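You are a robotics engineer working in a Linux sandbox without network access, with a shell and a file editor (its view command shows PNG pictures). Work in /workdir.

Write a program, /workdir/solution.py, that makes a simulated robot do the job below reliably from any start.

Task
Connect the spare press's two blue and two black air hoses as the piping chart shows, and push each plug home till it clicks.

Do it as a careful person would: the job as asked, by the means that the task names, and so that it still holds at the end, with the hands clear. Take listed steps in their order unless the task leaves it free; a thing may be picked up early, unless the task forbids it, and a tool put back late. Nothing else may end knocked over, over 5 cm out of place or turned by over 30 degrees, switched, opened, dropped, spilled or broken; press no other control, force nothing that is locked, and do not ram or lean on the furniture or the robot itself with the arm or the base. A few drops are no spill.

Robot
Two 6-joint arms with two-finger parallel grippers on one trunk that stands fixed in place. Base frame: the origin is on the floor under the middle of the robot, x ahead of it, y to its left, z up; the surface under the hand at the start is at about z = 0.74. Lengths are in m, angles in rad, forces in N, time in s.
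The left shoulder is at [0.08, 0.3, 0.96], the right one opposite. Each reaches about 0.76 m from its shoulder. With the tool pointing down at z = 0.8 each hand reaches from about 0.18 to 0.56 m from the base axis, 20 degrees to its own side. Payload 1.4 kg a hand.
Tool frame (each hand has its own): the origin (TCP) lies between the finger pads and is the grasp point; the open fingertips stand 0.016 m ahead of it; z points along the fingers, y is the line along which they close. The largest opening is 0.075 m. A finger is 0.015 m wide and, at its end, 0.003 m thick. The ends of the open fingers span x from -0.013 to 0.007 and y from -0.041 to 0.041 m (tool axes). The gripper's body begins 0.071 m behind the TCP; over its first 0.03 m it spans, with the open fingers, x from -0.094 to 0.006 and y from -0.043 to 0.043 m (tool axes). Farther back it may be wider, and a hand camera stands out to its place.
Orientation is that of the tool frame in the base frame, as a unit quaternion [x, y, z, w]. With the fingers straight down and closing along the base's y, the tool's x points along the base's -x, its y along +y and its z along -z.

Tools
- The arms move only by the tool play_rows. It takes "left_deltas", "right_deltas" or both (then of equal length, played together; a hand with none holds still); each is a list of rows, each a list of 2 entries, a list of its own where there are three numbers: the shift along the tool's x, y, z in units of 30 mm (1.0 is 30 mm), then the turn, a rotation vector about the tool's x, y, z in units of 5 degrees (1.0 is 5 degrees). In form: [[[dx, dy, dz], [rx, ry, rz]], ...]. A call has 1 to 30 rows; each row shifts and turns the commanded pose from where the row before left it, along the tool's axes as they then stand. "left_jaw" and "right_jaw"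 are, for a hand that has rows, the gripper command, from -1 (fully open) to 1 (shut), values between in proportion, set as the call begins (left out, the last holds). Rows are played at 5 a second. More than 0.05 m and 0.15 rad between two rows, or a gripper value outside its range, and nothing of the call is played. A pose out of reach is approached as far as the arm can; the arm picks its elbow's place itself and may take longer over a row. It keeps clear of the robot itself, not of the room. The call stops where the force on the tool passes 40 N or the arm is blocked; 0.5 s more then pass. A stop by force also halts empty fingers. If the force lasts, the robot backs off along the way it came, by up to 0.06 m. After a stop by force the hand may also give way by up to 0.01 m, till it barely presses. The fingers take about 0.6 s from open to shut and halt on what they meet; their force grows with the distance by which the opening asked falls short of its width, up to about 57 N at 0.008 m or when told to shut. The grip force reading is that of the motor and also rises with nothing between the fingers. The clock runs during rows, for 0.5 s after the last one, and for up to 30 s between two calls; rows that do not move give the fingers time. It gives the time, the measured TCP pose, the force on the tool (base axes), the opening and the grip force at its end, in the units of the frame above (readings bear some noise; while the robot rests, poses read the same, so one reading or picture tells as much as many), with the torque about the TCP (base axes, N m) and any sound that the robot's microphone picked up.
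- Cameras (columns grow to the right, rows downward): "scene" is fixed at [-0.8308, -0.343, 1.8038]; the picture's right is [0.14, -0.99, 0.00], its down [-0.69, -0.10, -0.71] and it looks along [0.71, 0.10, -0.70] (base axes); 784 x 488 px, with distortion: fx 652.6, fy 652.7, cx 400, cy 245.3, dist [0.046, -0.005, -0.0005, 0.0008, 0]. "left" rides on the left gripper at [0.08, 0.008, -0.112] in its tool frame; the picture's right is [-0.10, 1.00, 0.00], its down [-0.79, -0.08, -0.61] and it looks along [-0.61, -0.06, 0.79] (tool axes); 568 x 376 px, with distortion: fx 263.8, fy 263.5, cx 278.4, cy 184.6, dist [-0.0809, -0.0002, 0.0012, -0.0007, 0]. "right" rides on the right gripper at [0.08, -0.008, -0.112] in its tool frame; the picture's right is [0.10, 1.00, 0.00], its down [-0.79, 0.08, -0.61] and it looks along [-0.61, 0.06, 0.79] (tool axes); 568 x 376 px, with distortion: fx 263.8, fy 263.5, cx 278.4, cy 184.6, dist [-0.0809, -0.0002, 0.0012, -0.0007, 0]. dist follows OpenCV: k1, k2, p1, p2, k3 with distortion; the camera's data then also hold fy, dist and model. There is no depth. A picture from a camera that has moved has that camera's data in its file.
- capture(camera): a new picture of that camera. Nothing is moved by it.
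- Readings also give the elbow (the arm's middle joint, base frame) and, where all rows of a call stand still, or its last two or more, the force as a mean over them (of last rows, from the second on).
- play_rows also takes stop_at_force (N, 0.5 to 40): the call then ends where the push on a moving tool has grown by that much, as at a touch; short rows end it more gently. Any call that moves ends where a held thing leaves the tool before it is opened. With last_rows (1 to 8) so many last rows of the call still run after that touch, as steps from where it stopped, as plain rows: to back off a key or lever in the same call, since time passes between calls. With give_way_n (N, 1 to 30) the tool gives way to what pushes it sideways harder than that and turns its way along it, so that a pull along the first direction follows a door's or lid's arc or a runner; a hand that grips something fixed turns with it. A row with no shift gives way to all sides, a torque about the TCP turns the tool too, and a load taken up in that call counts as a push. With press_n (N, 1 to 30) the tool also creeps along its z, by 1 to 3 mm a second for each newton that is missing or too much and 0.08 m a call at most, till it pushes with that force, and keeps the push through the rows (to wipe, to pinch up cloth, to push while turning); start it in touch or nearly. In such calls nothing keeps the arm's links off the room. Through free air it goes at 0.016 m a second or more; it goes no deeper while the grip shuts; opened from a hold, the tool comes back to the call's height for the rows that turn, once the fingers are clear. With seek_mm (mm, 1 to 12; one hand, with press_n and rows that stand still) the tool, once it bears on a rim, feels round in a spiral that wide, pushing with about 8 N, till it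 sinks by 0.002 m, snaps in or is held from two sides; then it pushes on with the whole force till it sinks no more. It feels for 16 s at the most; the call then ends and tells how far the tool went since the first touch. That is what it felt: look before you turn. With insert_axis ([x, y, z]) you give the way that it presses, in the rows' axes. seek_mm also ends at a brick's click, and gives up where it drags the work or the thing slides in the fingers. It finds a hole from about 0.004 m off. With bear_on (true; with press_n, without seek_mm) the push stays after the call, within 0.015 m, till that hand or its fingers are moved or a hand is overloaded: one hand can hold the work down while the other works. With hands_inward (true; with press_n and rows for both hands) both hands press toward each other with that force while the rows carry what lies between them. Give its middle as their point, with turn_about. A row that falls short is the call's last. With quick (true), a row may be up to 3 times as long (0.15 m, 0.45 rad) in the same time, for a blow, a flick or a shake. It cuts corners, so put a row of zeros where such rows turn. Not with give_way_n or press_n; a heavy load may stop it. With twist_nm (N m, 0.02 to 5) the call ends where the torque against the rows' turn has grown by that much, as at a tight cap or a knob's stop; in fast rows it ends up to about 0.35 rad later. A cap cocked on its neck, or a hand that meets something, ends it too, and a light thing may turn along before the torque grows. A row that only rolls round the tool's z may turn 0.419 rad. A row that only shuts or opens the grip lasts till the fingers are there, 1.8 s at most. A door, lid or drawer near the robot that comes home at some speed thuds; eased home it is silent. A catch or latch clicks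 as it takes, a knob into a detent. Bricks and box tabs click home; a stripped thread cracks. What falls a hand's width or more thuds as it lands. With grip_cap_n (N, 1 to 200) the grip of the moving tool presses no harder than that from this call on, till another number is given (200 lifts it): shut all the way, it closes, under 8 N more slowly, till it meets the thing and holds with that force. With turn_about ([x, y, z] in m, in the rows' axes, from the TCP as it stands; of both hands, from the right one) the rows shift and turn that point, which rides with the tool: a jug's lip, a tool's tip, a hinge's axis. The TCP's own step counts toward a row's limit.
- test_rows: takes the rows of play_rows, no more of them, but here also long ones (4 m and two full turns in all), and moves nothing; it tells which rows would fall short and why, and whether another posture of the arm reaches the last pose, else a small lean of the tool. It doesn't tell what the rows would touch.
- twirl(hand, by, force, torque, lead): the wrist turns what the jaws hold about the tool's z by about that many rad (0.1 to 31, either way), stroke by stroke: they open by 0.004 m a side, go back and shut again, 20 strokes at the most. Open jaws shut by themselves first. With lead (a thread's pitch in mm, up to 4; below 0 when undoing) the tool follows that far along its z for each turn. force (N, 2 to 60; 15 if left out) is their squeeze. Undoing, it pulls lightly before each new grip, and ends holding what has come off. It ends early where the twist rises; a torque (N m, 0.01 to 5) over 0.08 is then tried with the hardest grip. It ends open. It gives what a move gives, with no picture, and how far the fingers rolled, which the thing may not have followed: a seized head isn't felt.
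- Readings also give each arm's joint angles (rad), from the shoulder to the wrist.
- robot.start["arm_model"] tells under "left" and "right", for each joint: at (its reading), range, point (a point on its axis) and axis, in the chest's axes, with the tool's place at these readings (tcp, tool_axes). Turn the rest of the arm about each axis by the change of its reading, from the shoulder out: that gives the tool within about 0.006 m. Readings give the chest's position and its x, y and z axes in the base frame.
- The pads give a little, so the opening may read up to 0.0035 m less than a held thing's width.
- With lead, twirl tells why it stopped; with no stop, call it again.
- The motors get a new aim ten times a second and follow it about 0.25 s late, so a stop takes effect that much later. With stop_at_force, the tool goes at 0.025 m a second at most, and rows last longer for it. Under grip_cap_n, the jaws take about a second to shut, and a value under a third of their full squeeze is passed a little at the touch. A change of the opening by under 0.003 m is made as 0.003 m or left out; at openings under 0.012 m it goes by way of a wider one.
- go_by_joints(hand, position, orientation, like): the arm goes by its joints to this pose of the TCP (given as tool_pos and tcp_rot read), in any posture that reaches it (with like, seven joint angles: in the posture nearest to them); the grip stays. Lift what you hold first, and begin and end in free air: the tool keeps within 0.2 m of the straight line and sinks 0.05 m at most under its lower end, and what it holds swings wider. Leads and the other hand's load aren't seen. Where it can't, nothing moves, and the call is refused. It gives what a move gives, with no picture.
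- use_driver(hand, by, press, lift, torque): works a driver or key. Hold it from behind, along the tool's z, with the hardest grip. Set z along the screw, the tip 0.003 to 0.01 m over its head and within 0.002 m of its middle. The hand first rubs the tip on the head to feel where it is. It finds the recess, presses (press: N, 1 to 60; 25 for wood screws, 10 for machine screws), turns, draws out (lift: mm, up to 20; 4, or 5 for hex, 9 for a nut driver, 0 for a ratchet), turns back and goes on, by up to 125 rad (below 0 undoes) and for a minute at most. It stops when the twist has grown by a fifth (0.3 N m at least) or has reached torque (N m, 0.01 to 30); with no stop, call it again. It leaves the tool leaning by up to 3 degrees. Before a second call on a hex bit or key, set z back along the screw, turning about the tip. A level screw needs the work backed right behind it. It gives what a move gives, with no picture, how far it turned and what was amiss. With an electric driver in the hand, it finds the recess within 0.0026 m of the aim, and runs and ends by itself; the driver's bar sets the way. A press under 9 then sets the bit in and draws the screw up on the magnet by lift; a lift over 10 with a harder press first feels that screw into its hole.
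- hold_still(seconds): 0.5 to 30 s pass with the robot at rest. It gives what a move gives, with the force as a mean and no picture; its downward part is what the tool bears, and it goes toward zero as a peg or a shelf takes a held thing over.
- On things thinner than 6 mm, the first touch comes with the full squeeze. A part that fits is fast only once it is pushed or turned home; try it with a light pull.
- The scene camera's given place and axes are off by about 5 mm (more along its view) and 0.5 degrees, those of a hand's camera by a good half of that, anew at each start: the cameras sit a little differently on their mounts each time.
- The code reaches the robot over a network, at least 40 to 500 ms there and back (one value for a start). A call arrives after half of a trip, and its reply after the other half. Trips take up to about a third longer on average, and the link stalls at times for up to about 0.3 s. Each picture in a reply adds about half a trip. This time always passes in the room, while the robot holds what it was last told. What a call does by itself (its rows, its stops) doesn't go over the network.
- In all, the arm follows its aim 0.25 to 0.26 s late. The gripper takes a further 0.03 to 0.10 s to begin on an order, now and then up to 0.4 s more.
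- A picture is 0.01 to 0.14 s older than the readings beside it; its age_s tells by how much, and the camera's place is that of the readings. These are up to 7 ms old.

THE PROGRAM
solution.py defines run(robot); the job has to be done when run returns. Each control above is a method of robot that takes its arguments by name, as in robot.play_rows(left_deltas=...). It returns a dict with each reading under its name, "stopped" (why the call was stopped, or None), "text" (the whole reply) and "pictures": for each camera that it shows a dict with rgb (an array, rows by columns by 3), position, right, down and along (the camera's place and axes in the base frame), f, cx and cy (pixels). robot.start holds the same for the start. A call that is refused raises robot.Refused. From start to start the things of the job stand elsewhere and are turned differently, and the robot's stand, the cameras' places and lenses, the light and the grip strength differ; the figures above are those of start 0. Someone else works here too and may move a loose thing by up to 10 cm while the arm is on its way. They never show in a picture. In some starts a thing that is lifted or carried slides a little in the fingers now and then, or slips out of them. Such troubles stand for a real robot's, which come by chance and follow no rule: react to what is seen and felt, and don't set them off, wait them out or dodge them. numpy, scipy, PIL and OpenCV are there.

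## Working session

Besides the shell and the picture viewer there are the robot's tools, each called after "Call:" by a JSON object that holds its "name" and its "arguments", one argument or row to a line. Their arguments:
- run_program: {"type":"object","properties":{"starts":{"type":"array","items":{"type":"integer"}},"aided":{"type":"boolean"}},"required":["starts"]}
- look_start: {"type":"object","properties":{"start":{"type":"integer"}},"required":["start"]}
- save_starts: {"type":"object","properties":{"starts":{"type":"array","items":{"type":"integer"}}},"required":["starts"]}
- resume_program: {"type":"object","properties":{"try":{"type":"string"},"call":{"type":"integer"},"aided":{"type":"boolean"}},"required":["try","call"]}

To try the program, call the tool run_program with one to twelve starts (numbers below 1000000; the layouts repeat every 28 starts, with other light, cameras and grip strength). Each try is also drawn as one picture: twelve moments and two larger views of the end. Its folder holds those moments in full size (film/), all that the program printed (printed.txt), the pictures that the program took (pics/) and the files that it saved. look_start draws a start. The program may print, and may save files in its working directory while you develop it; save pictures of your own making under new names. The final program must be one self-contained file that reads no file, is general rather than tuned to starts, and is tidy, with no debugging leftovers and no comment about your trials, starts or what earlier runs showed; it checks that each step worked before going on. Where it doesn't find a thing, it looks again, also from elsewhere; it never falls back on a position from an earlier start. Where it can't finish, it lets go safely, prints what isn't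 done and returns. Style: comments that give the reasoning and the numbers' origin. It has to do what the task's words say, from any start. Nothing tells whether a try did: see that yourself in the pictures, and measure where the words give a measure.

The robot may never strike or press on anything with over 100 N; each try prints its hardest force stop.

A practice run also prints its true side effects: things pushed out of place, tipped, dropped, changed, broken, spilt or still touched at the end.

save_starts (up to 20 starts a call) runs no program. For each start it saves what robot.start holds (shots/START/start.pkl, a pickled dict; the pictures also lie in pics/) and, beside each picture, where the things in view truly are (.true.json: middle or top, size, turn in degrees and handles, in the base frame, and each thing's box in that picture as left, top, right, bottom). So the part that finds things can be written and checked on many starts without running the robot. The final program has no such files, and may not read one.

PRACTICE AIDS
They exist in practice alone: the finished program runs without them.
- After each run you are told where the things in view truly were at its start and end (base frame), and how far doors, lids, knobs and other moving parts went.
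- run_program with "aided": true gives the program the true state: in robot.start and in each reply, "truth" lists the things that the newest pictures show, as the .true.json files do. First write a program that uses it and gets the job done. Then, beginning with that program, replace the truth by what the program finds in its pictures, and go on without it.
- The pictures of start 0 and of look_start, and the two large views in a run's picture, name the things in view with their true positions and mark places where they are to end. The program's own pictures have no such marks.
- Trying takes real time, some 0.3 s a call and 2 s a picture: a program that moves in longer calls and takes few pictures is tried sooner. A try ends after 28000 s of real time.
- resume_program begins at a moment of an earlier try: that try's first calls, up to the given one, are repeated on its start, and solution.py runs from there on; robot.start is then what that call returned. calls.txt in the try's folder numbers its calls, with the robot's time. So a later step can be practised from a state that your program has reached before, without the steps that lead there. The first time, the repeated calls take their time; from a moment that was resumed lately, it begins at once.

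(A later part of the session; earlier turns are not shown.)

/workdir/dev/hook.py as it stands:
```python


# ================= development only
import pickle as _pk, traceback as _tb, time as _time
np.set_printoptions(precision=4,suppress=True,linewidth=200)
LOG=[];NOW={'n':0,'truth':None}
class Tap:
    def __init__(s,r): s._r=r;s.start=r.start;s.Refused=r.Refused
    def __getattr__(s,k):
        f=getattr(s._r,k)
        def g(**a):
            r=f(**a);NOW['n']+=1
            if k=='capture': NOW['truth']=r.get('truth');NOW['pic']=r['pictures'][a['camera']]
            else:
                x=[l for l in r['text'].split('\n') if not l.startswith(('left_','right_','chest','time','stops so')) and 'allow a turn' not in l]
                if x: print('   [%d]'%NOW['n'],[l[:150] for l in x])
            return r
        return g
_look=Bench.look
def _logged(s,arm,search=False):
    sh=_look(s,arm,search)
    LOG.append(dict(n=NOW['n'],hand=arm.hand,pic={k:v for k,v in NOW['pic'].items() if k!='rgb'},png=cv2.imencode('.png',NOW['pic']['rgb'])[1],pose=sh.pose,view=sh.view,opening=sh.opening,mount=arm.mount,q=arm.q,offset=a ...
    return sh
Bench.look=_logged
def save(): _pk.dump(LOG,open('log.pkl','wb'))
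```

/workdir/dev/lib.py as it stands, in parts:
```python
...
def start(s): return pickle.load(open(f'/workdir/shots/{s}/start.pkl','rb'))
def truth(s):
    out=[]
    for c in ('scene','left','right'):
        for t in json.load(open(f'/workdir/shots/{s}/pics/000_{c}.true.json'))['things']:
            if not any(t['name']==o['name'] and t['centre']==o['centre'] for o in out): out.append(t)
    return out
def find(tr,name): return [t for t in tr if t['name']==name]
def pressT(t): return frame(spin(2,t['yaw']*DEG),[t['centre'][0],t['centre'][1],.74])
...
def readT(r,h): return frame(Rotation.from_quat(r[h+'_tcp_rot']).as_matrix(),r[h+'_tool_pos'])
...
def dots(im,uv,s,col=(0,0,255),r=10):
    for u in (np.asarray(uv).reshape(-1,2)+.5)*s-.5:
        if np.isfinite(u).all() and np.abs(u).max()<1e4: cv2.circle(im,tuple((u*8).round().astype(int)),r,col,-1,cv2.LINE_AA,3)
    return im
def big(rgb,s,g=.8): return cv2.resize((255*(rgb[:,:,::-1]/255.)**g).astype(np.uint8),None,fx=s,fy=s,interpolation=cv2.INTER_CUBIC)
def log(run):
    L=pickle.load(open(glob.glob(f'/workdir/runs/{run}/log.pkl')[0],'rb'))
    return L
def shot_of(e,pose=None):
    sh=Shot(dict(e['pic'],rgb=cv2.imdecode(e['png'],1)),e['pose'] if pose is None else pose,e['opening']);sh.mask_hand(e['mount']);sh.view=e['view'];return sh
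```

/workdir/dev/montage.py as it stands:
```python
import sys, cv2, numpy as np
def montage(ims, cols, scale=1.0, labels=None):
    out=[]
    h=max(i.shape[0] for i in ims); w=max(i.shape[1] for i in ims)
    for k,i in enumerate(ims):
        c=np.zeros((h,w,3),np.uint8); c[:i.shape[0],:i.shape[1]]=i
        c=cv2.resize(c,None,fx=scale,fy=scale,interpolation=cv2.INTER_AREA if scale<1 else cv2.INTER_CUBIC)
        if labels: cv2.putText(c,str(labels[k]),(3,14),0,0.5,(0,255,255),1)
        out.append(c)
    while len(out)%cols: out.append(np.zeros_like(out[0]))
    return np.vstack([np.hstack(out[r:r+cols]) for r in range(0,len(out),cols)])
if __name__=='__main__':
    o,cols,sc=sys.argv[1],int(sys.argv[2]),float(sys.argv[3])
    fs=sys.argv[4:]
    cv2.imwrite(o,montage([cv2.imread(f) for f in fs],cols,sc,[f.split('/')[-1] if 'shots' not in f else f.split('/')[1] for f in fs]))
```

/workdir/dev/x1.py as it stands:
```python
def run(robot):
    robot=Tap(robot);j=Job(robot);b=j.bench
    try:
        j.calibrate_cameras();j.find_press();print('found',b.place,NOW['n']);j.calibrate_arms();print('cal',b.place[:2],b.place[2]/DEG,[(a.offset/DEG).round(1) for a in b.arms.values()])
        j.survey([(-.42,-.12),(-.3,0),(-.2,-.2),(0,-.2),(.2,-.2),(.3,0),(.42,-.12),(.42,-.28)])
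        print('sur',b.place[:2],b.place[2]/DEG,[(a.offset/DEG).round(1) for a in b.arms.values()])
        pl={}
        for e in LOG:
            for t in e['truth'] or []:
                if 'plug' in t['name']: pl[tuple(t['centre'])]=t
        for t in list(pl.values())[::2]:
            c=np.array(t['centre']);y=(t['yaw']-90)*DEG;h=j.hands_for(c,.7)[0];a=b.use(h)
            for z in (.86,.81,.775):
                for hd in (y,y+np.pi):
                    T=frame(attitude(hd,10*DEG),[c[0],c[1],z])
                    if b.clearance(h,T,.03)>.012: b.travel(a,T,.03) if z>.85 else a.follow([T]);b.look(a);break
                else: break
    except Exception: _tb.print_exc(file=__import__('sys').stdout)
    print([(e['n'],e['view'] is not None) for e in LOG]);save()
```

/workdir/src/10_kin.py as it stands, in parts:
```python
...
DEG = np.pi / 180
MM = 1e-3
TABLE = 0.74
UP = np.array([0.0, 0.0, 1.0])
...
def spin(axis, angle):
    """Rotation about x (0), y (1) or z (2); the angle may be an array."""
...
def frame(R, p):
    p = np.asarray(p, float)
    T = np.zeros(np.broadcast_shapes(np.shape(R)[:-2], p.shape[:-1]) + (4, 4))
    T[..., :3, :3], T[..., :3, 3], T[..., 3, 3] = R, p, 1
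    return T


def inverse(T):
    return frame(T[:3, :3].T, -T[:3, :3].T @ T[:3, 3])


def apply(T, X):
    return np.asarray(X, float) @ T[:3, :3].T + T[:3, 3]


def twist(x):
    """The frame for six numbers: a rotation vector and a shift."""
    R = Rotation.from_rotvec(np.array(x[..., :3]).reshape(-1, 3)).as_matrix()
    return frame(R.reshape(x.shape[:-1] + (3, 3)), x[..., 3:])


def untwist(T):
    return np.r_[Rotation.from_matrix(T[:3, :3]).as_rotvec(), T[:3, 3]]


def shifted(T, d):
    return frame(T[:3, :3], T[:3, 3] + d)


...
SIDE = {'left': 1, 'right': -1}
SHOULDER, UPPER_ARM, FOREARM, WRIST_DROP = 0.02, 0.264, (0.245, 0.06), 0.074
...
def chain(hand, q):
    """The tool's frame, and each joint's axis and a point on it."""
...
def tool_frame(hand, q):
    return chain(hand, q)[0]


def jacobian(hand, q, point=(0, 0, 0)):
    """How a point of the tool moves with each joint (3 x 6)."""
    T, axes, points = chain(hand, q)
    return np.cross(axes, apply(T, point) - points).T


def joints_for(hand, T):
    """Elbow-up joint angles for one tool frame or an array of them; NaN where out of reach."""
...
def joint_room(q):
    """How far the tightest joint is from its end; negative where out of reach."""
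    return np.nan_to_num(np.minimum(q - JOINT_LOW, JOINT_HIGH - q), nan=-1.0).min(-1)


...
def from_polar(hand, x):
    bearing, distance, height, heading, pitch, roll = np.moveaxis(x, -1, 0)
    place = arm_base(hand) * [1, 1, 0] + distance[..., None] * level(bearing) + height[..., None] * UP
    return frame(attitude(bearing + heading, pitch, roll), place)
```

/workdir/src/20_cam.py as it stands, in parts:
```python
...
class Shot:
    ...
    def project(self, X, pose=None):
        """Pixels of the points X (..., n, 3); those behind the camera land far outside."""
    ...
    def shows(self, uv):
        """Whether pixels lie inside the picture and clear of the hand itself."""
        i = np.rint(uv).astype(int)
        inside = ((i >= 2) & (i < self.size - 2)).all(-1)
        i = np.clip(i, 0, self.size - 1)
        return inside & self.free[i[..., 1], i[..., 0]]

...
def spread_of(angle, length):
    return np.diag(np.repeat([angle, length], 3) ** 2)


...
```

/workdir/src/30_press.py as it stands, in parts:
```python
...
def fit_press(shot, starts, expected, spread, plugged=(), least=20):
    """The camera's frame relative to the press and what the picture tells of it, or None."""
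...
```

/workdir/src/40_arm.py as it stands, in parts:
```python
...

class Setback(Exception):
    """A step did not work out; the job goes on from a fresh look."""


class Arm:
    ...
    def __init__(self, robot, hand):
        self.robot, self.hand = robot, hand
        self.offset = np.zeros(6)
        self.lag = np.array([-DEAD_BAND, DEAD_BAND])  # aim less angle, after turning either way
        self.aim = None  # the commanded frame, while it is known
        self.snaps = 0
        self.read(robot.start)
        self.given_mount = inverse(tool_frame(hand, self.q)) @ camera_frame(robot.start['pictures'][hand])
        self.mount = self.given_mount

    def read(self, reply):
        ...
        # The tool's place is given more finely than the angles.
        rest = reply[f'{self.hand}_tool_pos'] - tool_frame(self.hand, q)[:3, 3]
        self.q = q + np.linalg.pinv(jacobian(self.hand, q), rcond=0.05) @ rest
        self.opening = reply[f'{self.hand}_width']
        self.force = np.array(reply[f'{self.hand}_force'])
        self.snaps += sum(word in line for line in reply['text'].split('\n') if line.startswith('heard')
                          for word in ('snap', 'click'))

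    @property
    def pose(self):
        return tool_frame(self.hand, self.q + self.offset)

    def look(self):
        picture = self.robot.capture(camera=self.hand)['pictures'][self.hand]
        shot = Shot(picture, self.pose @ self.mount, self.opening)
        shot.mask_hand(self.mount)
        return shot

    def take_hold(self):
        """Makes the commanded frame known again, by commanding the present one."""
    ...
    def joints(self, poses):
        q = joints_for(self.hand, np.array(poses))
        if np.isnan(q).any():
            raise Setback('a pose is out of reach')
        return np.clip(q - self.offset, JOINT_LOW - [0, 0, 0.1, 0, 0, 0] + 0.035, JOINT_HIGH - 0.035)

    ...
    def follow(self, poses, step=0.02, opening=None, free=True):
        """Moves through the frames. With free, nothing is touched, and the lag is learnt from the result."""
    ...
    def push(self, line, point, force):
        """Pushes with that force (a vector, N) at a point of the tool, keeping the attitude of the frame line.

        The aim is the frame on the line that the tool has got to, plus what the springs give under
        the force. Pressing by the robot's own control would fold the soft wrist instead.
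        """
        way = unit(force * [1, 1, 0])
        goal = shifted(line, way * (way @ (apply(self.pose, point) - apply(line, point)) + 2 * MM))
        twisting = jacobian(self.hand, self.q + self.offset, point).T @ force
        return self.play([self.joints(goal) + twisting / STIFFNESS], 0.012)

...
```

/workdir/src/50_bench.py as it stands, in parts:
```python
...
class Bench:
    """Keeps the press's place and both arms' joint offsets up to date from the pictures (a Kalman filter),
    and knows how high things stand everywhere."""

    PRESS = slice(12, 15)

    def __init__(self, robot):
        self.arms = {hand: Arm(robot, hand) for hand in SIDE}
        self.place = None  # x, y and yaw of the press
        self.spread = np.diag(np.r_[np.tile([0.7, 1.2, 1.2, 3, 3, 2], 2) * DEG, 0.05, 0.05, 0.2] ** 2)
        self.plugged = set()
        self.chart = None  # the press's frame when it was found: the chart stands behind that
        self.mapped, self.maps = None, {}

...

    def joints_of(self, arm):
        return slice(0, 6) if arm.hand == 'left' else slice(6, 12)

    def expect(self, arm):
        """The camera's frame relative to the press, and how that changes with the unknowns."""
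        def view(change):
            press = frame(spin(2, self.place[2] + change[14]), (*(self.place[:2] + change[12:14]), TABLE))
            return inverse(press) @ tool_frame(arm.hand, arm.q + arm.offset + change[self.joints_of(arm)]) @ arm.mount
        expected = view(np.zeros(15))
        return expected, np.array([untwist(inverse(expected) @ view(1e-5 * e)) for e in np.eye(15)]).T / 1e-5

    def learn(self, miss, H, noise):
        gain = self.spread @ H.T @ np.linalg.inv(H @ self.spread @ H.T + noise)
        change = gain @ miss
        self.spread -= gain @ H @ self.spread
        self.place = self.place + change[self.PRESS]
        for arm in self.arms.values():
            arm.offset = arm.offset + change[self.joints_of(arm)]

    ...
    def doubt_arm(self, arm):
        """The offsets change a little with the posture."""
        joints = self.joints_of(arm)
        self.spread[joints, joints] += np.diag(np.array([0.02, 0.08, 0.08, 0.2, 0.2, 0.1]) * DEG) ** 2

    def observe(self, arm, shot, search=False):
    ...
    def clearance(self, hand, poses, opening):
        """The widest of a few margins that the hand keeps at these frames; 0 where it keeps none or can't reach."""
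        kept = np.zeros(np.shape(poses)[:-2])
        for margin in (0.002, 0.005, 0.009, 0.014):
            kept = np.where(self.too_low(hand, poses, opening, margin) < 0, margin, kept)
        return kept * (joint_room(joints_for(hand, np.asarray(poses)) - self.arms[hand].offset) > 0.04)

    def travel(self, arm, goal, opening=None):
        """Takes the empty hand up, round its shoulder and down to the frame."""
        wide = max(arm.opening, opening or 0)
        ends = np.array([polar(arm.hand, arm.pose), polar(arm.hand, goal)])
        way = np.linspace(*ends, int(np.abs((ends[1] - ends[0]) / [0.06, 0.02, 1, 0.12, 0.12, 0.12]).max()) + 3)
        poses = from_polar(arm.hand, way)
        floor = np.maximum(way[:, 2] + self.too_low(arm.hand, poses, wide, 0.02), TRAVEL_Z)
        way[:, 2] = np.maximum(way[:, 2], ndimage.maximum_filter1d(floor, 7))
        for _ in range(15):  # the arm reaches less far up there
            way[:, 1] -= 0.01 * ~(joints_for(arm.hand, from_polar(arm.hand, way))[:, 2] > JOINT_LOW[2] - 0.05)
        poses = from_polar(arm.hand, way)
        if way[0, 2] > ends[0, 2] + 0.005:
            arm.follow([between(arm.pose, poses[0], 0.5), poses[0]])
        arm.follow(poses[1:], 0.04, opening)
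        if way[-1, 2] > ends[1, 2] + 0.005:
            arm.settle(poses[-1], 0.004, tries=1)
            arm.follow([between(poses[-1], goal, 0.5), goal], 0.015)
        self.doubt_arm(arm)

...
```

Call:
{"name": "run_program", "arguments": {
  "starts": [2,0,13,10,14],
  "aided": true
}}

```text
start 2: the program ran to its end; ended at 109 s after 63 calls; force stops 0; side effects: none; picture: runs/018_start2/film.png
truly, at the start (base frame, m): blue air hose middle [0.35, -0.299, 0.748]; blue hose plug middle [0.239, -0.319, 0.747], turned -90.0 degrees; blue hose plug middle [0.24, -0.276, 0.747], turned -92.0 degrees; blue air hose middle [0.419, -0.265, 0.746]; blue hose plug middle [0.34, -0.195, 0.747], turned -136.0 degrees; blue hose plug middle [0.314, -0.23, 0.747], turned -114.0 degrees; black air hose middle [0.276, 0.312, 0.744]; black hose plug middle [0.388, 0.296, 0.747], turned 69.0 degrees; black hose plug middle [0.375, 0.258, 0.747], turned 61.0 degrees; black air hose middle [0.393, 0.362, 0.744]; black hose plug middle [0.506, 0.377, 0.747], turned 85.0 degrees; black hose plug middle [0.503, 0.337, 0.747], turned 77.0 degrees; spare press middle [0.517, -0.001, 0.787], turned -87.0 degrees; piping chart middle [0.72, -0.017, 0.873], turned -91.0 degrees
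truly, at the end (base frame, m): blue air hose middle [0.35, -0.299, 0.748]; blue hose plug middle [0.239, -0.319, 0.747], turned -90.0 degrees; blue hose plug middle [0.24, -0.276, 0.747], turned -92.0 degrees; blue air hose middle [0.419, -0.265, 0.746]; blue hose plug middle [0.34, -0.195, 0.747], turned -136.0 degrees; blue hose plug middle [0.314, -0.23, 0.747], turned -114.0 degrees; black air hose middle [0.276, 0.312, 0.744]; black hose plug middle [0.388, 0.296, 0.747], turned 69.0 degrees; black hose plug middle [0.375, 0.258, 0.747], turned 61.0 degrees; black air hose middle [0.393, 0.362, 0.744]; black hose plug middle [0.506, 0.377, 0.747], turned 85.0 degrees; black hose plug middle [0.503, 0.337, 0.747], turned 77.0 degrees; spare press middle [0.517, -0.001, 0.787], turned -87.0 degrees; plate board middle [0.71, 0.363, 0.398], turned -90.0 degrees
left mount 0.9888888888888889
right mount 0.9
found [ 0.5264 -0.0012 -1.5371] 3
cal [ 0.5239 -0.0019] -87.61773588576979 [array([-0.5,  0.3, -0.4, -2.1,  1.5,  1. ]), array([ 0.5,  0.4, -0.4, -1.6, -1.7, -0.4])]
sur [ 0.5236 -0.0021] -87.43926031969423 [array([-0.5,  0.2, -0.4, -1.8,  1.2,  1.2]), array([ 0.5,  0.1, -0.2, -1.5, -1. ,  0. ])]
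[(3, True), (8, True), (10, True), (12, True), (14, True), (17, True), (19, True), (21, True), (23, True), (25, True), (27, True), (29, False), (32, True), (34, True), (36, True), (38, True), (40, True), (43, False), (45, False), (47, False), (52, True), (54, True), (56, False), (59, False), (61, False), (63, False)]

start 0: the program ran to its end; ended at 89 s after 52 calls; force stops 0; side effects: none; picture: runs/018_start0/film.png
truly, at the start (base frame, m): blue air hose middle [-0.107, -0.56, 0.744]; blue hose plug middle [-0.158, -0.459, 0.747], turned -166.0 degrees; blue hose plug middle [-0.117, -0.447, 0.747], turned -175.0 degrees; blue air hose middle [0.079, -0.566, 0.744]; blue hose plug middle [-0.007, -0.492, 0.747], turned -144.0 degrees; blue hose plug middle [0.026, -0.466, 0.747], turned -152.0 degrees; black air hose middle [0.493, -0.056, 0.744]; black hose plug middle [0.587, -0.12, 0.747], turned 42.0 degrees; black hose plug middle [0.557, -0.15, 0.747], turned 34.0 degrees; black air hose middle [0.328, -0.044, 0.744]; black hose plug middle [0.431, -0.091, 0.747], turned 52.0 degrees; black hose plug middle [0.407, -0.125, 0.747], turned 44.0 degrees; spare press middle [0.329, -0.386, 0.787], turned -123.0 degrees; piping chart middle [0.461, -0.59, 0.873], turned -131.0 degrees
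truly, at the end (base frame, m): blue air hose middle [-0.107, -0.56, 0.744]; blue hose plug middle [-0.158, -0.459, 0.747], turned -166.0 degrees; blue hose plug middle [-0.117, -0.447, 0.747], turned -175.0 degrees; blue air hose middle [0.079, -0.566, 0.744]; blue hose plug middle [-0.007, -0.492, 0.747], turned -144.0 degrees; blue hose plug middle [0.026, -0.466, 0.747], turned -152.0 degrees; black air hose middle [0.493, -0.056, 0.744]; black hose plug middle [0.587, -0.12, 0.747], turned 42.0 degrees; black hose plug middle [0.557, -0.15, 0.747], turned 34.0 degrees; black air hose middle [0.328, -0.044, 0.744]; black hose plug middle [0.431, -0.091, 0.747], turned 52.0 degrees; black hose plug middle [0.407, -0.125, 0.747], turned 44.0 degrees; spare press middle [0.329, -0.386, 0.787], turned -123.0 degrees
left mount 0.9888888888888889
right mount 0.9555555555555556
found [ 0.3302 -0.387  -2.1169] 4
cal [ 0.3228 -0.3864] -123.57670698643791 [array([-0., -0., -0., -0., -0., -0.]), array([ 0.1, -0.3,  0.6,  0.3, -1.5, -2.6])]
sur [ 0.3238 -0.3863] -123.80941311242913 [array([ 0.1,  0.2,  0.1,  1.1, -0.6, -1.1]), array([ 0.2, -0.1,  0.5,  0.4, -1.7, -2.9])]
[(3, False), (4, True), (7, True), (9, True), (11, True), (13, True), (17, True), (20, False), (22, True), (24, True), (27, True), (29, True), (31, False), (33, False), (35, True), (37, False), (39, False), (42, False), (44, True), (48, True), (50, True), (52, True)]

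start 13: the program ran to its end; ended at 94 s after 60 calls; force stops 0; side effects: none; picture: runs/018_start13/film.png
truly, at the start (base frame, m): blue air hose middle [0.359, 0.106, 0.744]; blue hose plug middle [0.292, 0.014, 0.747], turned -49.0 degrees; blue hose plug middle [0.263, 0.046, 0.747], turned -57.0 degrees; blue air hose middle [0.449, 0.292, 0.748]; blue hose plug middle [0.435, 0.18, 0.747], turned -20.0 degrees; blue hose plug middle [0.394, 0.194, 0.748], turned -31.0 degrees; black air hose middle [-0.085, 0.635, 0.744]; black hose plug middle [-0.021, 0.729, 0.747], turned 133.0 degrees; black hose plug middle [0.008, 0.699, 0.747], turned 125.0 degrees; black air hose middle [-0.031, 0.554, 0.744]; black hose plug middle [0.042, 0.641, 0.747], turned 126.0 degrees; black hose plug middle [0.068, 0.608, 0.747], turned 118.0 degrees; spare press middle [0.247, 0.447, 0.787], turned -49.0 degrees; piping chart middle [0.459, 0.595, 0.873], turned -44.0 degrees
truly, at the end (base frame, m): blue air hose middle [0.359, 0.106, 0.744]; blue hose plug middle [0.292, 0.014, 0.747], turned -49.0 degrees; blue hose plug middle [0.263, 0.046, 0.747], turned -57.0 degrees; blue air hose middle [0.449, 0.292, 0.748]; blue hose plug middle [0.435, 0.18, 0.747], turned -20.0 degrees; blue hose plug middle [0.394, 0.194, 0.748], turned -31.0 degrees; black air hose middle [-0.085, 0.635, 0.744]; black hose plug middle [-0.021, 0.729, 0.747], turned 133.0 degrees; black hose plug middle [0.008, 0.699, 0.747], turned 125.0 degrees; black air hose middle [-0.031, 0.554, 0.744]; black hose plug middle [0.042, 0.641, 0.747], turned 126.0 degrees; black hose plug middle [0.068, 0.608, 0.747], turned 118.0 degrees; spare press middle [0.247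, 0.447, 0.787], turned -49.0 degrees; piping chart middle [0.459, 0.595, 0.873], turned -44.0 degrees
left mount 0.9444444444444444
right mount 0.9444444444444444
found [ 0.2347  0.4471 -0.8182] 3
cal [0.2345 0.4481] -49.214693341073115 [array([-0. ,  0.1,  0.6,  2.2,  0.1, -2.2]), array([-0., -0., -0., -0., -0., -0.])]
sur [0.2338 0.4476] -49.487738034825604 [array([-0. , -0.1,  0.9,  2.2,  0.3, -2.5]), array([-0., -0., -0., -0., -0., -0.])]
[(3, True), (8, True), (10, True), (12, True), (14, True), (16, False), (18, False), (20, True), (22, True), (24, True), (26, False), (28, False), (31, False), (34, False), (36, False), (38, False), (41, False), (43, False), (45, False), (49, True), (51, False), (53, False), (56, True), (58, True), (60, True)]

start 10: the program ran to its end; ended at 87 s after 67 calls; force stops 0; side effects: none; picture: runs/018_start10/film.png
truly, at the start (base frame, m): blue air hose middle [0.307, -0.312, 0.744]; blue hose plug middle [0.211, -0.373, 0.747], turned -71.0 degrees; blue hose plug middle [0.197, -0.335, 0.747], turned -78.0 degrees; blue air hose middle [0.387, -0.285, 0.747]; blue hose plug middle [0.295, -0.355, 0.747], turned -66.0 degrees; blue hose plug middle [0.28, -0.314, 0.747], turned -77.0 degrees; black air hose middle [0.388, 0.409, 0.744]; black hose plug middle [0.5, 0.43, 0.747], turned 87.0 degrees; black hose plug middle [0.5, 0.388, 0.747], turned 80.0 degrees; black air hose middle [0.26, 0.288, 0.744]; black hose plug middle [0.373, 0.299, 0.747], turned 82.0 degrees; black hose plug middle [0.37, 0.257, 0.747], turned 74.0 degrees; spare press middle [0.5, -0.011, 0.787], turned -87.0 degrees
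truly, at the end (base frame, m): blue air hose middle [0.307, -0.312, 0.744]; blue hose plug middle [0.211, -0.373, 0.747], turned -71.0 degrees; blue hose plug middle [0.197, -0.335, 0.747], turned -78.0 degrees; blue air hose middle [0.387, -0.285, 0.747]; blue hose plug middle [0.295, -0.355, 0.747], turned -66.0 degrees; blue hose plug middle [0.28, -0.314, 0.747], turned -77.0 degrees; black air hose middle [0.388, 0.409, 0.744]; black hose plug middle [0.5, 0.43, 0.747], turned 87.0 degrees; black hose plug middle [0.5, 0.388, 0.747], turned 80.0 degrees; black air hose middle [0.26, 0.288, 0.744]; black hose plug middle [0.373, 0.299, 0.747], turned 82.0 degrees; black hose plug middle [0.37, 0.257, 0.747], turned 74.0 degrees; spare press middle [0.5, -0.011, 0.787], turned -87.0 degrees
left mount 0.9555555555555556
right mount 0.9888888888888889
found [ 0.5071  0.0034 -1.4325] 3
cal [ 0.4937 -0.0078] -86.42862751890199 [array([ 0.2,  0.5,  0.1,  1.4, -0.1, -4.7]), array([ 0.8,  0.4,  0. ,  0.5, -1.6, -3.8])]
sur [ 0.4943 -0.0075] -86.34547517595009 [array([ 0.3,  0.4, -0.2,  1.7, -0.6, -4.7]), array([ 0.8,  0.3, -0.4,  0.7, -1. , -3.7])]
[(3, True), (8, True), (10, True), (12, True), (14, True), (17, True), (19, True), (21, True), (23, True), (26, True), (28, True), (30, False), (33, True), (35, True), (37, True), (39, True), (41, True), (43, True), (45, False), (48, True), (50, False), (52, False), (56, False), (58, False), (60, False), (63, True), (65, True), (67, True)]

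start 14: the program ran to its end; ended at 48 s after 34 calls; force stops 0; side effects: none; picture: runs/018_start14/film.png
truly, at the start (base frame, m): blue air hose middle [-0.002, -0.52, 0.747]; blue hose plug middle [-0.102, -0.465, 0.747], turned -132.0 degrees; blue hose plug middle [-0.074, -0.436, 0.747], turned -140.0 degrees; blue air hose middle [0.037, -0.56, 0.747]; blue hose plug middle [-0.066, -0.509, 0.747], turned -131.0 degrees; blue hose plug middle [-0.038, -0.479, 0.747], turned -138.0 degrees; black air hose middle [0.493, -0.056, 0.744]; black hose plug middle [0.587, -0.12, 0.747], turned 42.0 degrees; black hose plug middle [0.557, -0.15, 0.747], turned 34.0 degrees; black air hose middle [0.386, -0.106, 0.744]; black hose plug middle [0.489, -0.154, 0.747], turned 52.0 degrees; black hose plug middle [0.465, -0.187, 0.747], turned 44.0 degrees; spare press middle [0.275, -0.437, 0.787], turned -129.0 degrees; piping chart middle [0.441, -0.594, 0.873], turned -135.0 degrees
truly, at the end (base frame, m): blue air hose middle [-0.002, -0.52, 0.747]; blue hose plug middle [-0.102, -0.465, 0.747], turned -132.0 degrees; blue hose plug middle [-0.074, -0.436, 0.747], turned -140.0 degrees; blue air hose middle [0.037, -0.56, 0.747]; blue hose plug middle [-0.066, -0.509, 0.747], turned -131.0 degrees; blue hose plug middle [-0.038, -0.479, 0.747], turned -138.0 degrees; black air hose middle [0.493, -0.056, 0.744]; black hose plug middle [0.587, -0.12, 0.747], turned 42.0 degrees; black hose plug middle [0.557, -0.15, 0.747], turned 34.0 degrees; black air hose middle [0.386, -0.106, 0.744]; black hose plug middle [0.489, -0.154, 0.747], turned 52.0 degrees; black hose plug middle [0.465, -0.187, 0.747], turned 44.0 degrees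; spare press middle [0.275, -0.437, 0.787], turned -129.0 degrees
left mount 0.9888888888888889
right mount 0.9888888888888889
found [ 0.2862 -0.4382 -2.3072] 4
cal [ 0.2927 -0.4389] -129.42169131821328 [array([0., 0., 0., 0., 0., 0.]), array([-0.1,  0.2, -0.5, -3.9,  1.1,  2.8])]
sur [ 0.2915 -0.4385] -129.07544418929768 [array([0., 0., 0., 0., 0., 0.]), array([-0.2,  0. , -0.2, -3.9,  0.8,  3.2])]
   [34] ['right hand out of reach, approached as far as the arm can: row 4 (row 4: joint 6 at its end (1 is at the shoulder); short by 0.001 m and 0.087 rad)']
Traceback (most recent call last):
  File "solution.py", line 864, in run
    if b.clearance(h,T,.03)>.012: b.travel(a,T,.03) if z>.85 else a.follow([T]);b.look(a);break
                                                                  ~~~~~~~~^^^^^
  File "solution.py", line 568, in follow
    raise Setback(stopped)
<run_path>.Setback: the arm fell short
[(3, False), (4, True), (7, True), (9, True), (11, True), (13, True), (15, False), (17, False), (19, True), (21, True), (23, True), (25, True), (27, False), (29, False), (31, False), (33, False)]
```

```bash
cd /workdir; cat > dev/v7.py <<'E'
from lib import *
from scipy.optimize import least_squares
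np.set_printoptions(precision=1)
for s in (2,0,13,10,14):
  L=log(f'018_start{s}');t=find(truth(s),'spare press')[0]
  for h in SIDE:
    D=[]
    for e in L:
        if e['hand']==h and e['view'] is not None:
            sh=shot_of(e);f=fit_press(sh,[e['view']],e['view'],spread_of(.2,.1))
            if f is None: continue
            C=np.linalg.inv(f[1]+np.linalg.inv(spread_of(.2,.1)));D.append((e,f[0],np.linalg.cholesky(np.linalg.inv(C+spread_of(.1*DEG,.4*MM))).T,C))
    if len(D)<5: continue
    def P(x): return frame(spin(2,t['yaw']*DEG+x[2]),[t['centre'][0]+x[0],t['centre'][1]+x[1],.74])
    models={'joint':(6,lambda e,x:tool_frame(h,e['q']+x)),'tool':(6,lambda e,x:tool_frame(h,e['q'])@twist(x)),'both':(12,lambda e,x:tool_frame(h,e['q']+x[:6])@twist(x[6:]))}
    print(s,h,len(D))
    for name,(n,F) in models.items():
        def raw(x): return [untwist(inverse(inverse(P(x))@F(e,x[3:])@e['mount'])@v) for e,v,W,C in D]
        def res(x): return np.concatenate([d[2]@r for d,r in zip(D,raw(x))]+[x[:3]/[.0003,.0003,.005],x[3:]/.05])
        r=least_squares(res,np.zeros(3+n),x_scale=.01,loss='soft_l1');R=np.array(raw(r.x));good=np.array([np.sqrt(d[3][0,0])<.006 for d in D])
        print('   ',name,round(r.cost),'rms',np.sqrt((R[good]**2).mean(0))*np.repeat([1/DEG,1e3],3),'x',r.x[3:9]*(1/DEG if name!='tool' else np.repeat([1/DEG,1e3],3)),r.x[9:]*np.repeat([1/DEG,1e3],3) if n>6 else '')
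    E=np.array([untwist(inverse(tool_frame(h,e['q']))@P(np.zeros(3))@v@inverse(e['mount']))*np.repeat([1/DEG,1e3],3) for e,v,W,C in D if np.sqrt(C[0,0])<.006]);print('    tool-frame error mean',E.mean(0),'sd',E.std(0))
E
python3 dev/v7.py
```

```text
2 left 9
    joint 71 rms [0.4 0.4 0.6 2.  2.5 1.4] x [-0.5  0.5 -0.9 -1.2  1.1  0.9] 
    tool 98 rms [0.5 0.4 0.9 3.  2.2 2.1] x [-1.  -1.8 -0.8 -4.4 -1.5  0.9] 
    both 61 rms [0.1 0.4 0.6 2.6 0.8 1.3] x [-0.7  0.5 -1.5 -0.3  1.1  0.5] [-0.  -0.6 -0.5  2.   0.7  2.4]
    tool-frame error mean [-1.4 -2.  -1.2 -3.  -3.7  1.1] sd [0.7 0.4 0.6 2.7 1.5 1.3]
2 right 9
    joint 63 rms [0.6 0.4 0.7 2.2 4.  1.1] x [ 0.7  0.3 -0.6 -0.7 -1.3  0.3] 
    tool 65 rms [0.5 0.3 0.8 1.6 2.7 1.1] x [ 1.4 -1.4 -0.9 -3.4  1.6  1. ] 
    both 49 rms [0.2 0.3 0.9 1.5 1.5 0.9] x [ 0.7  0.4 -2.1  1.6 -2.   0.1] [-0.6 -1.3 -0.1 -1.9  2.8  7.1]
    tool-frame error mean [ 1.6 -1.6 -1.  -2.1  2.3  1.8] sd [0.5 0.5 0.7 1.  0.8 1.1]
0 right 14
    joint 90 rms [0.3 0.3 0.3 1.6 1.2 0.9] x [ 0.7 -0.1  0.3  0.3 -1.8 -3. ] 
    tool 138 rms [1.1 0.4 0.3 1.1 2.2 1.1] x [1.5 0.5 2.1 4.3 0.3 0.7] 
    both 77 rms [0.3 0.4 0.3 1.1 1.1 0.8] x [ 1.  -0.5 -0.4  1.2 -2.  -1.6] [-0.2  0.3  1.6  0.6  0.3  4.7]
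    tool-frame error mean [ 1.4 -0.   1.9 -0.3  0.3  0.6] sd [0.4 1.  0.3 1.3 2.  0.7]
13 left 12
    joint 102 rms [0.5 0.3 0.4 1.4 1.7 1.8] x [-0.6  0.6  0.5  2.4  0.2 -2.6] 
    tool 370 rms [0.6 1.2 1.3 4.4 2.4 2. ] x [0.1 2.7 1.9 9.7 0.7 0.9] 
    both 87 rms [0.5 0.3 0.3 1.4 1.4 1.4] x [-1.   1.2 -0.1  3.1  0.4 -1.2] [ 0.1 -0.9  1.2 -0.4  1.9  0.2]
    tool-frame error mean [ 0.7  2.7  1.8  5.2 -7.6  2.8] sd [1.6 0.5 0.4 7.  9.4 2.1]
10 left 10
    joint 78 rms [0.3 0.3 0.3 0.8 0.9 1.5] x [ 0.   0.9 -0.9  1.9 -0.6 -5.2] 
    tool 102 rms [0.2 0.6 0.4 1.8 1.2 1.6] x [0.6 2.  5.  0.8 2.5 1.5] 
    both 63 rms [0.2 0.2 0.3 1.3 1.  1.1] x [ 0.6  1.1 -0.3  1.3 -0.6 -2.7] [-0.1  0.   2.7 -4.2 -0.9 -4.2]
    tool-frame error mean [ 0.3  2.   5.  -1.   4.7  2. ] sd [0.6 0.2 0.2 1.  2.7 1.8]
10 right 11
    joint 61 rms [0.2 0.6 0.4 1.5 1.  0.9] x [ 0.2  0.9 -1.   1.1 -1.  -3.6] 
    tool 83 rms [0.5 0.7 0.2 0.9 0.6 1.4] x [ 0.9  0.7  3.4 -0.4  1.5  1.1] 
    both 52 rms [0.2 0.4 0.5 1.1 1.5 0.5] x [-0.1  1.  -0.4  0.8 -0.9 -1.8] [ 0.2 -0.3  1.8 -2.8  2.3 -3.5]
    tool-frame error mean [ 1.5  0.9  3.6 -0.6 -0.2  2.4] sd [0.4 0.4 0.3 1.3 1.  0.7]
14 right 9
    joint 81 rms [0.3 0.3 0.1 1.8 0.6 1.6] x [-0.3 -0.6  0.2 -4.   1.1  3.7] 
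    tool 155 rms [0.5 1.  0.9 3.1 0.7 2.1] x [ -1.1  -4.3  -3.1 -13.3  -2.5   1.2] 
    both 76 rms [0.3 0.3 0.2 2.  1.4 1.6] x [-1.  -0.4  1.6 -5.2  1.4  2.2] [ 0.3 -0.4 -2.2 -1.1  0.5 -6.4]
    tool-frame error mean [-0.8 -4.1 -3.1 -5.6 -6.7  1.8] sd [1.3 0.5 0.2 6.8 5.1 1.8]
```

```bash
cd /workdir; cat > dev/v8.py <<'E'
from lib import *
ims=[]
box=np.vstack([np.linspace((.16,-.43,.855),(.16,.43,.855),60),np.linspace((-.08,.43,.855),(.16,.43,.855),18),np.linspace((-.08,-.43,.855),(.16,-.43,.855),18)])
for s in (13,14):
  L=log(f'018_start{s}');sc=[]
  for e in L:
    sh=shot_of(e);sc.append(sh.shows(sh.project(box)).sum()*(e['view'] is not None))
  print(sc)
  for k in np.argsort(sc)[::-1][:2]:
    e=L[k];sh=shot_of(e);P=frame(spin(2,e['place'][2]),[*e['place'][:2],.74]);C=P@e['view']
    im=dots(big(sh.rgb,1.4),sh.project(box,C),1.4,r=12)
    ims.append(dots(im,sh.project(box,pressT(find(truth(s),'spare press')[0])@e['view']),1.4,(0,255,255),12))
cv2.imwrite('/tmp/m.png',montage(ims,2))
E
python3 dev/v8.py
```

```text
[np.int64(5), np.int64(2), np.int64(3), np.int64(0), np.int64(0), np.int64(0), np.int64(0), np.int64(3), np.int64(0), np.int64(46), np.int64(0), np.int64(0), np.int64(0), np.int64(0), np.int64(0), np.int64(0), np.int64(0), np.int64(0), np.int64(0), np.int64(0), np.int64(0), np.int64(0), np.int64(0), np.int64(0), np.int64(0)]
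[np.int64(0), np.int64(0), np.int64(0), np.int64(1), np.int64(2), np.int64(8), np.int64(0), np.int64(0), np.int64(44), np.int64(0), np.int64(2), np.int64(0), np.int64(0), np.int64(0), np.int64(0), np.int64(0)]
```

View /tmp/m.png

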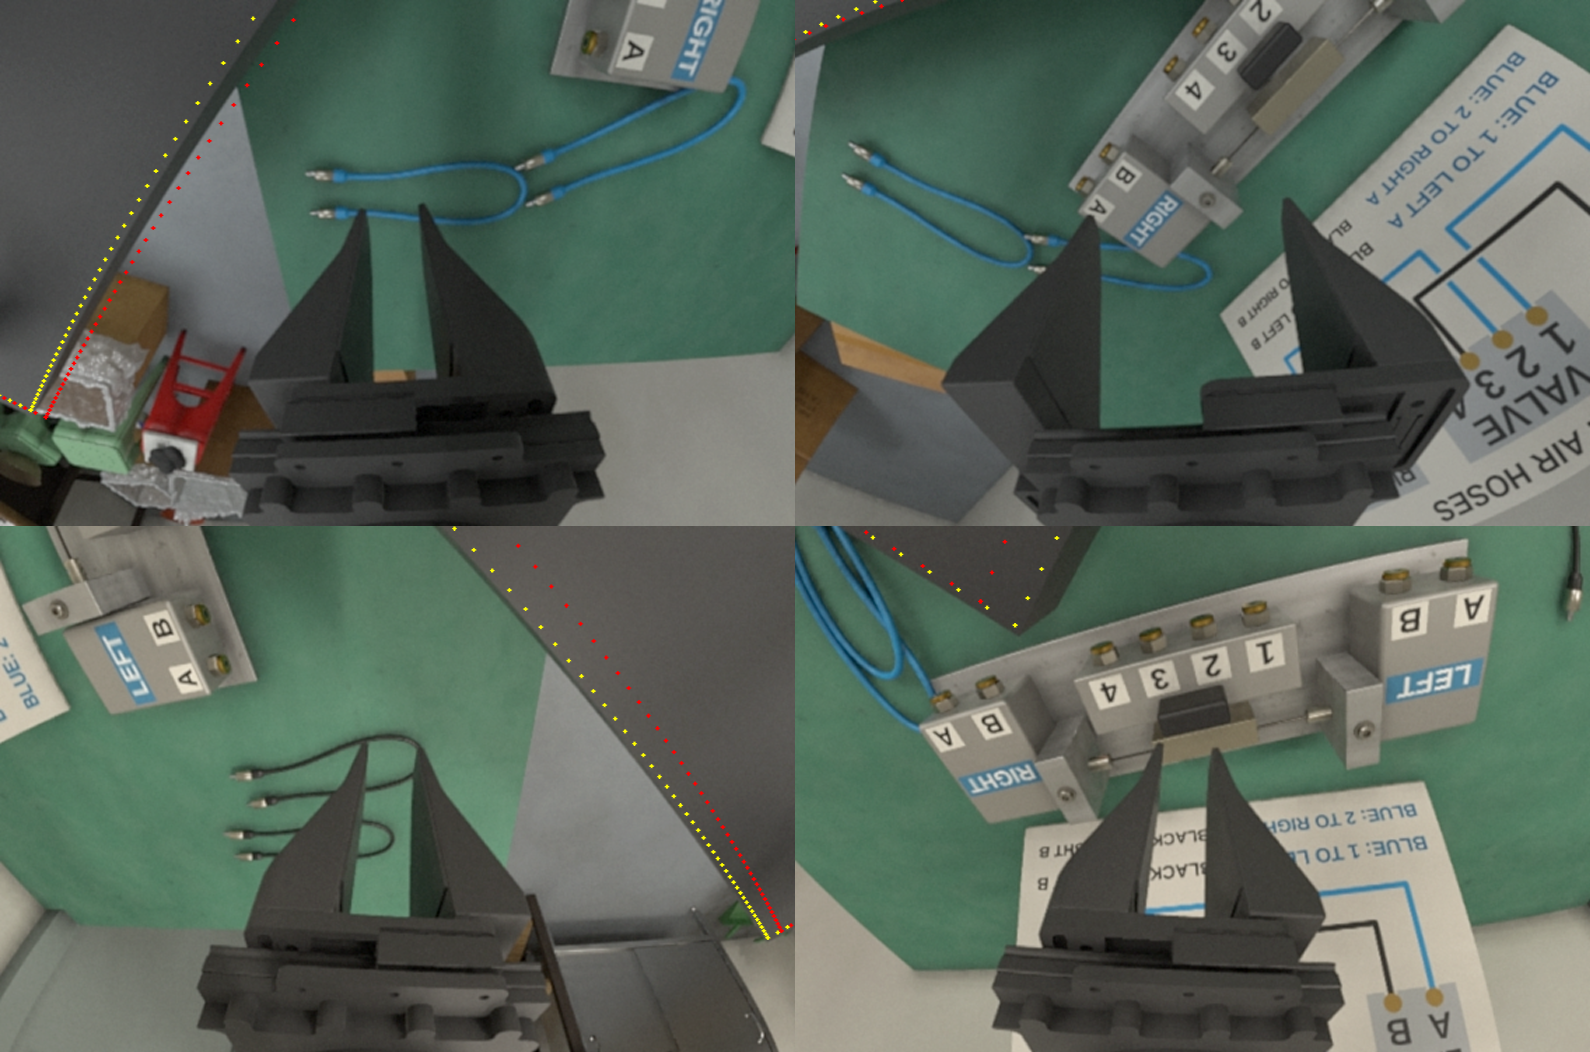

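```bash
cd /workdir; cat > dev/v7.py <<'E'
from lib import *
from scipy.optimize import least_squares
np.set_printoptions(precision=1)
for s in (2,0,13,10,14):
  L=log(f'018_start{s}');t=find(truth(s),'spare press')[0]
  for h in SIDE:
    D=[]
    for e in L:
        if e['hand']==h and e['view'] is not None:
            sh=shot_of(e);f=fit_press(sh,[e['view']],e['view'],spread_of(.2,.1))
            if f is None: continue
            C=np.linalg.inv(f[1]+np.linalg.inv(spread_of(.2,.1)));D.append((e,f[0],np.linalg.cholesky(np.linalg.inv(C+spread_of(.1*DEG,.4*MM))).T,C))
    if len(D)<5: continue
    def P(x): return frame(spin(2,t['yaw']*DEG+x[0]),[t['centre'][0],t['centre'][1],.74])
    def sag(q):
        T,ax,pt=chain(h,q);c=apply(T,(-.03,0,-.11));return np.cross(ax,c-pt)@-UP*(np.arange(6)>0)
    F=lambda q,x:shifted(tool_frame(h,q+x[:6]),x[6:9])
    G=lambda q,x:shifted(tool_frame(h,q+x[:6]+sag(q)*np.r_[0,x[9],x[9],x[10],x[10],x[10]]),x[6:9])
    q0=joints_for(h,readT(start(s),h))
    for name,n,F in (('base',9,F),('sag',11,G)):
        def raw(x): return [untwist(inverse(inverse(P(x))@F(e['q'],x[1:])@e['mount'])@v) for e,v,W,C in D]
        def res(x): return np.concatenate([d[2]@r for d,r in zip(D,raw(x))]+[x[:1]/.004,x[1:10]/.03,x[10:]/.5])
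        r=least_squares(res,np.zeros(1+n),x_scale=.01,loss='soft_l1');R=np.array(raw(r.x));good=np.array([np.sqrt(d[3][0,0])<.006 for d in D])
        print(s,h,name,round(r.cost),'rms',np.sqrt((R[good]**2).mean(0))*np.repeat([1/DEG,1e3],3),'d',r.x[1:7]/DEG,'t',r.x[7:10]*1e3,'tcp@start',(F(q0,r.x[1:])[:3,3]-tool_frame(h,q0)[:3,3])*1e3,r.x[10:]*100)
E
python3 dev/v7.py
```

```text
2 left base 55 rms [0.2 0.4 0.5 1.3 1.  1.1] d [ 0.2  0.5 -1.4 -1.   1.1  0.9] t [-8.6 -4.8 -2.4] tcp@start [ 2.4 -6.8 -0.1] []
2 left sag 49 rms [0.2 0.4 0.5 1.6 0.7 1.3] d [ 0.2 -1.6 -1.1 -1.4  1.2  0.9] t [-7.  -5.5 -3. ] tcp@start [ 1.7 -5.8  0.1] [5.6 7.8]
2 right base 55 rms [0.3 0.5 0.7 1.8 2.  0.8] d [ 0.6  0.  -1.8  0.4 -1.3  0.2] t [-1.8  0.4 -7.5] tcp@start [ 2.8  3.  -1.2] []
2 right sag 51 rms [0.3 0.5 0.6 1.6 1.7 0.9] d [ 0.7 -1.6 -1.3 -0.2 -1.4  0.2] t [-0.9  1.1 -7.1] tcp@start [ 1.9  2.5 -1.1] [4.5 6.5]
0 right base 66 rms [0.3 0.3 0.4 1.2 1.  0.7] d [ 1.2 -0.5 -0.8  1.8 -1.8 -3.1] t [ 3.6 -2.7 -6.8] tcp@start [-0.7 -0.9 -0.8] []
0 right sag 66 rms [0.3 0.3 0.3 1.2 1.  0.7] d [ 1.2 -0.4 -0.7  1.7 -1.8 -3.1] t [ 3.6 -2.7 -6.3] tcp@start [-0.7 -0.9 -0.8] [-0.2 -5.7]
13 left base 57 rms [0.5 0.3 0.4 2.2 1.8 2.2] d [ 0.9  0.5  0.4  2.6  0.1 -2.8] t [17.  -3.3 -1.2] tcp@start [ 3.6 -1.3 -2.2] []
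13 left sag 44 rms [0.4 0.3 0.3 1.6 1.2 1.4] d [ 0.7 -1.  -0.6  2.6  0.2 -2.6] t [15.8 -2.5 -1.4] tcp@start [ 2.9 -1.4 -1.3] [ 8.1 20. ]
10 left base 46 rms [0.2 0.3 0.3 1.3 1.1 1.4] d [-0.   1.   0.2  1.1 -0.5 -5. ] t [ 9.1 -0.2  5.2] tcp@start [4.2 4.7 0.9] []
10 left sag 38 rms [0.3 0.3 0.3 1.7 0.7 1.4] d [ 0.1 -0.4  0.   1.1 -0.5 -5. ] t [10.2 -1.3  3.6] tcp@start [4.2 5.1 1. ] [ 4.1 10.1]
10 right base 49 rms [0.3 0.5 0.4 2.  1.9 0.9] d [ 0.1  1.  -0.4  0.6 -1.  -3.7] t [3.5 1.  3.6] tcp@start [4.9 1.9 0.4] []
10 right sag 44 rms [0.3 0.5 0.5 2.1 1.6 1. ] d [ 0.1 -0.2  0.   0.2 -1.1 -3.7] t [4.5 1.3 4.1] tcp@start [4.9 1.1 0.5] [ 3.3 12.8]
14 right base 30 rms [0.2 0.3 0.1 1.1 0.6 1.4] d [-0.5 -0.1  0.5 -4.6  1.   3.6] t [-15.4   2.3   3.2] tcp@start [ 1.9 -3.6 -1.3] []
14 right sag 27 rms [0.3 0.3 0.1 1.1 0.7 1.2] d [-0.4 -1.1 -0.1 -4.8  1.   3.5] t [-15.5   1.7   4.6] tcp@start [ 1.5 -3.5 -1.1] [ 6.7 19.3]
```

```bash
cd /workdir; python3 - <<'E'
s=open('src/40_arm.py').read()
s=s.replace('''class Setback(Exception):''','''def droop(q):
    """What shoulder and elbow bend, unread, under the hand: 0.05 rad per metre of lever, fitted to pictures."""
    fore = np.hypot(*FOREARM) * np.sin(q[..., 1] + q[..., 2] - np.arctan2(FOREARM[1], FOREARM[0]))
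    return 0.05 * (fore[..., None] * [0, 1, 1, 0, 0, 0] + UPPER_ARM * np.sin(q[..., 1:2]) * [0, 1, 0, 0, 0, 0])


class Setback(Exception):''')
s=s.replace('''        self.offset = np.zeros(6)
''','''        self.error = np.zeros(9)  # what each joint is off by, and the tool's place in the first posture
''')
s=s.replace('''        self.read(robot.start)
''','''        self.read(robot.start)
        self.first = self.q
''')
s=s.replace('''    @property
    def pose(self):
        return tool_frame(self.hand, self.q + self.offset)
''','''    def shift(self, error):
        """However the joints are off, the readings are true to millimetres where the hand starts."""
        bent = self.first + droop(self.first) + error[:6]
        return (tool_frame(self.hand, self.first) - tool_frame(self.hand, bent))[:3, 3] + error[6:]

    def pose_with(self, error):
        return shifted(tool_frame(self.hand, self.q + droop(self.q) + error[:6]), self.shift(error))

    @property
    def pose(self):
        return self.pose_with(self.error)

    def angles(self, poses):
        """What the joints read at these true frames; NaN where out of reach."""
        q = joints_for(self.hand, shifted(np.asarray(poses), -self.shift(self.error)))
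        return q - droop(q) - self.error[:6]
''')
s=s.replace('''        q = joints_for(self.hand, np.array(poses))
''','''        q = self.angles(poses)
''').replace("np.clip(q - self.offset,","np.clip(q,").replace("jacobian(self.hand, self.q + self.offset, point)","jacobian(self.hand, self.q, point)")
open('src/40_arm.py','w').write(s)
s=open('src/10_kin.py').read()
s=s.replace("return frame(T[:3, :3], T[:3, 3] + d)","return frame(T[..., :3, :3], T[..., :3, 3] + d)")
open('src/10_kin.py','w').write(s)
s=open('src/50_bench.py').read()
s=s.replace("PRESS = slice(12, 15)","PRESS, ARM = slice(18, 21), {'left': slice(0, 9), 'right': slice(9, 18)}")
s=s.replace("""        self.spread = np.diag(np.r_[np.tile([0.7, 1.2, 1.2, 3, 3, 2], 2) * DEG, 0.05, 0.05, 0.2] ** 2)
""","""        unsure = np.r_[np.array([0.6, 0.9, 0.8, 3, 2, 3]) * DEG, np.array([3, 4, 2]) * MM]
        self.spread = np.diag(np.r_[unsure, unsure, 0.05, 0.05, 0.2] ** 2)
""")
s=s.replace("""    def joints_of(self, arm):
        return slice(0, 6) if arm.hand == 'left' else slice(6, 12)

""","")
s=s.replace("""            press = frame(spin(2, self.place[2] + change[14]), (*(self.place[:2] + change[12:14]), TABLE))
            return inverse(press) @ tool_frame(arm.hand, arm.q + arm.offset + change[self.joints_of(arm)]) @ arm.mount
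        expected = view(np.zeros(15))
        return expected, np.array([untwist(inverse(expected) @ view(1e-5 * e)) for e in np.eye(15)]).T / 1e-5
""","""            x, y, yaw = self.place + change[self.PRESS]
            camera = arm.pose_with(arm.error + change[self.ARM[arm.hand]]) @ arm.mount
            return inverse(frame(spin(2, yaw), (x, y, TABLE))) @ camera
        expected = view(np.zeros(21))
        return expected, np.array([untwist(inverse(expected) @ view(1e-5 * e)) for e in np.eye(21)]).T / 1e-5
""")
s=s.replace("arm.offset = arm.offset + change[self.joints_of(arm)]","arm.error = arm.error + change[self.ARM[arm.hand]]")
s=s.replace("""        joints = self.joints_of(arm)
        self.spread[joints, joints] += np.diag(np.array([0.02, 0.08, 0.08, 0.2, 0.2, 0.1]) * DEG) ** 2
""","""        own = self.ARM[arm.hand]
        self.spread[own, own] += np.diag(np.array([0.02, 0.06, 0.06, 0.15, 0.15, 0.1, 0, 0, 0]) * DEG) ** 2
""")
s=s.replace("joint_room(joints_for(hand, np.asarray(poses)) - self.arms[hand].offset)","joint_room(self.arms[hand].angles(poses))")
s=s.replace("~(joints_for(arm.hand, from_polar(arm.hand, way))[:, 2]","~(arm.angles(from_polar(arm.hand, way))[:, 2]")
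open('src/50_bench.py','w').write(s)
s=open('dev/hook.py').read().replace("offset=arm.offset","error=arm.error");open('dev/hook.py','w').write(s)
s=open('dev/x1.py').read().replace("(a.offset/DEG).round(1)","(a.error/np.repeat([DEG,MM],[6,3])).round(1)").replace("print([(e['n'],e['view'] is not None) for e in LOG]);","").replace("b.travel(a,T,.03) if z>.85 else a.follow([T]);b.look(a);break","b.travel(a,T,.03);b.look(a);break").replace("(.86,.81,.775)","(.81,)")
open('dev/x1.py','w').write(s)
E
cat src/*.py dev/hook.py dev/x1.py > solution.py
```

```text
(no output)
```

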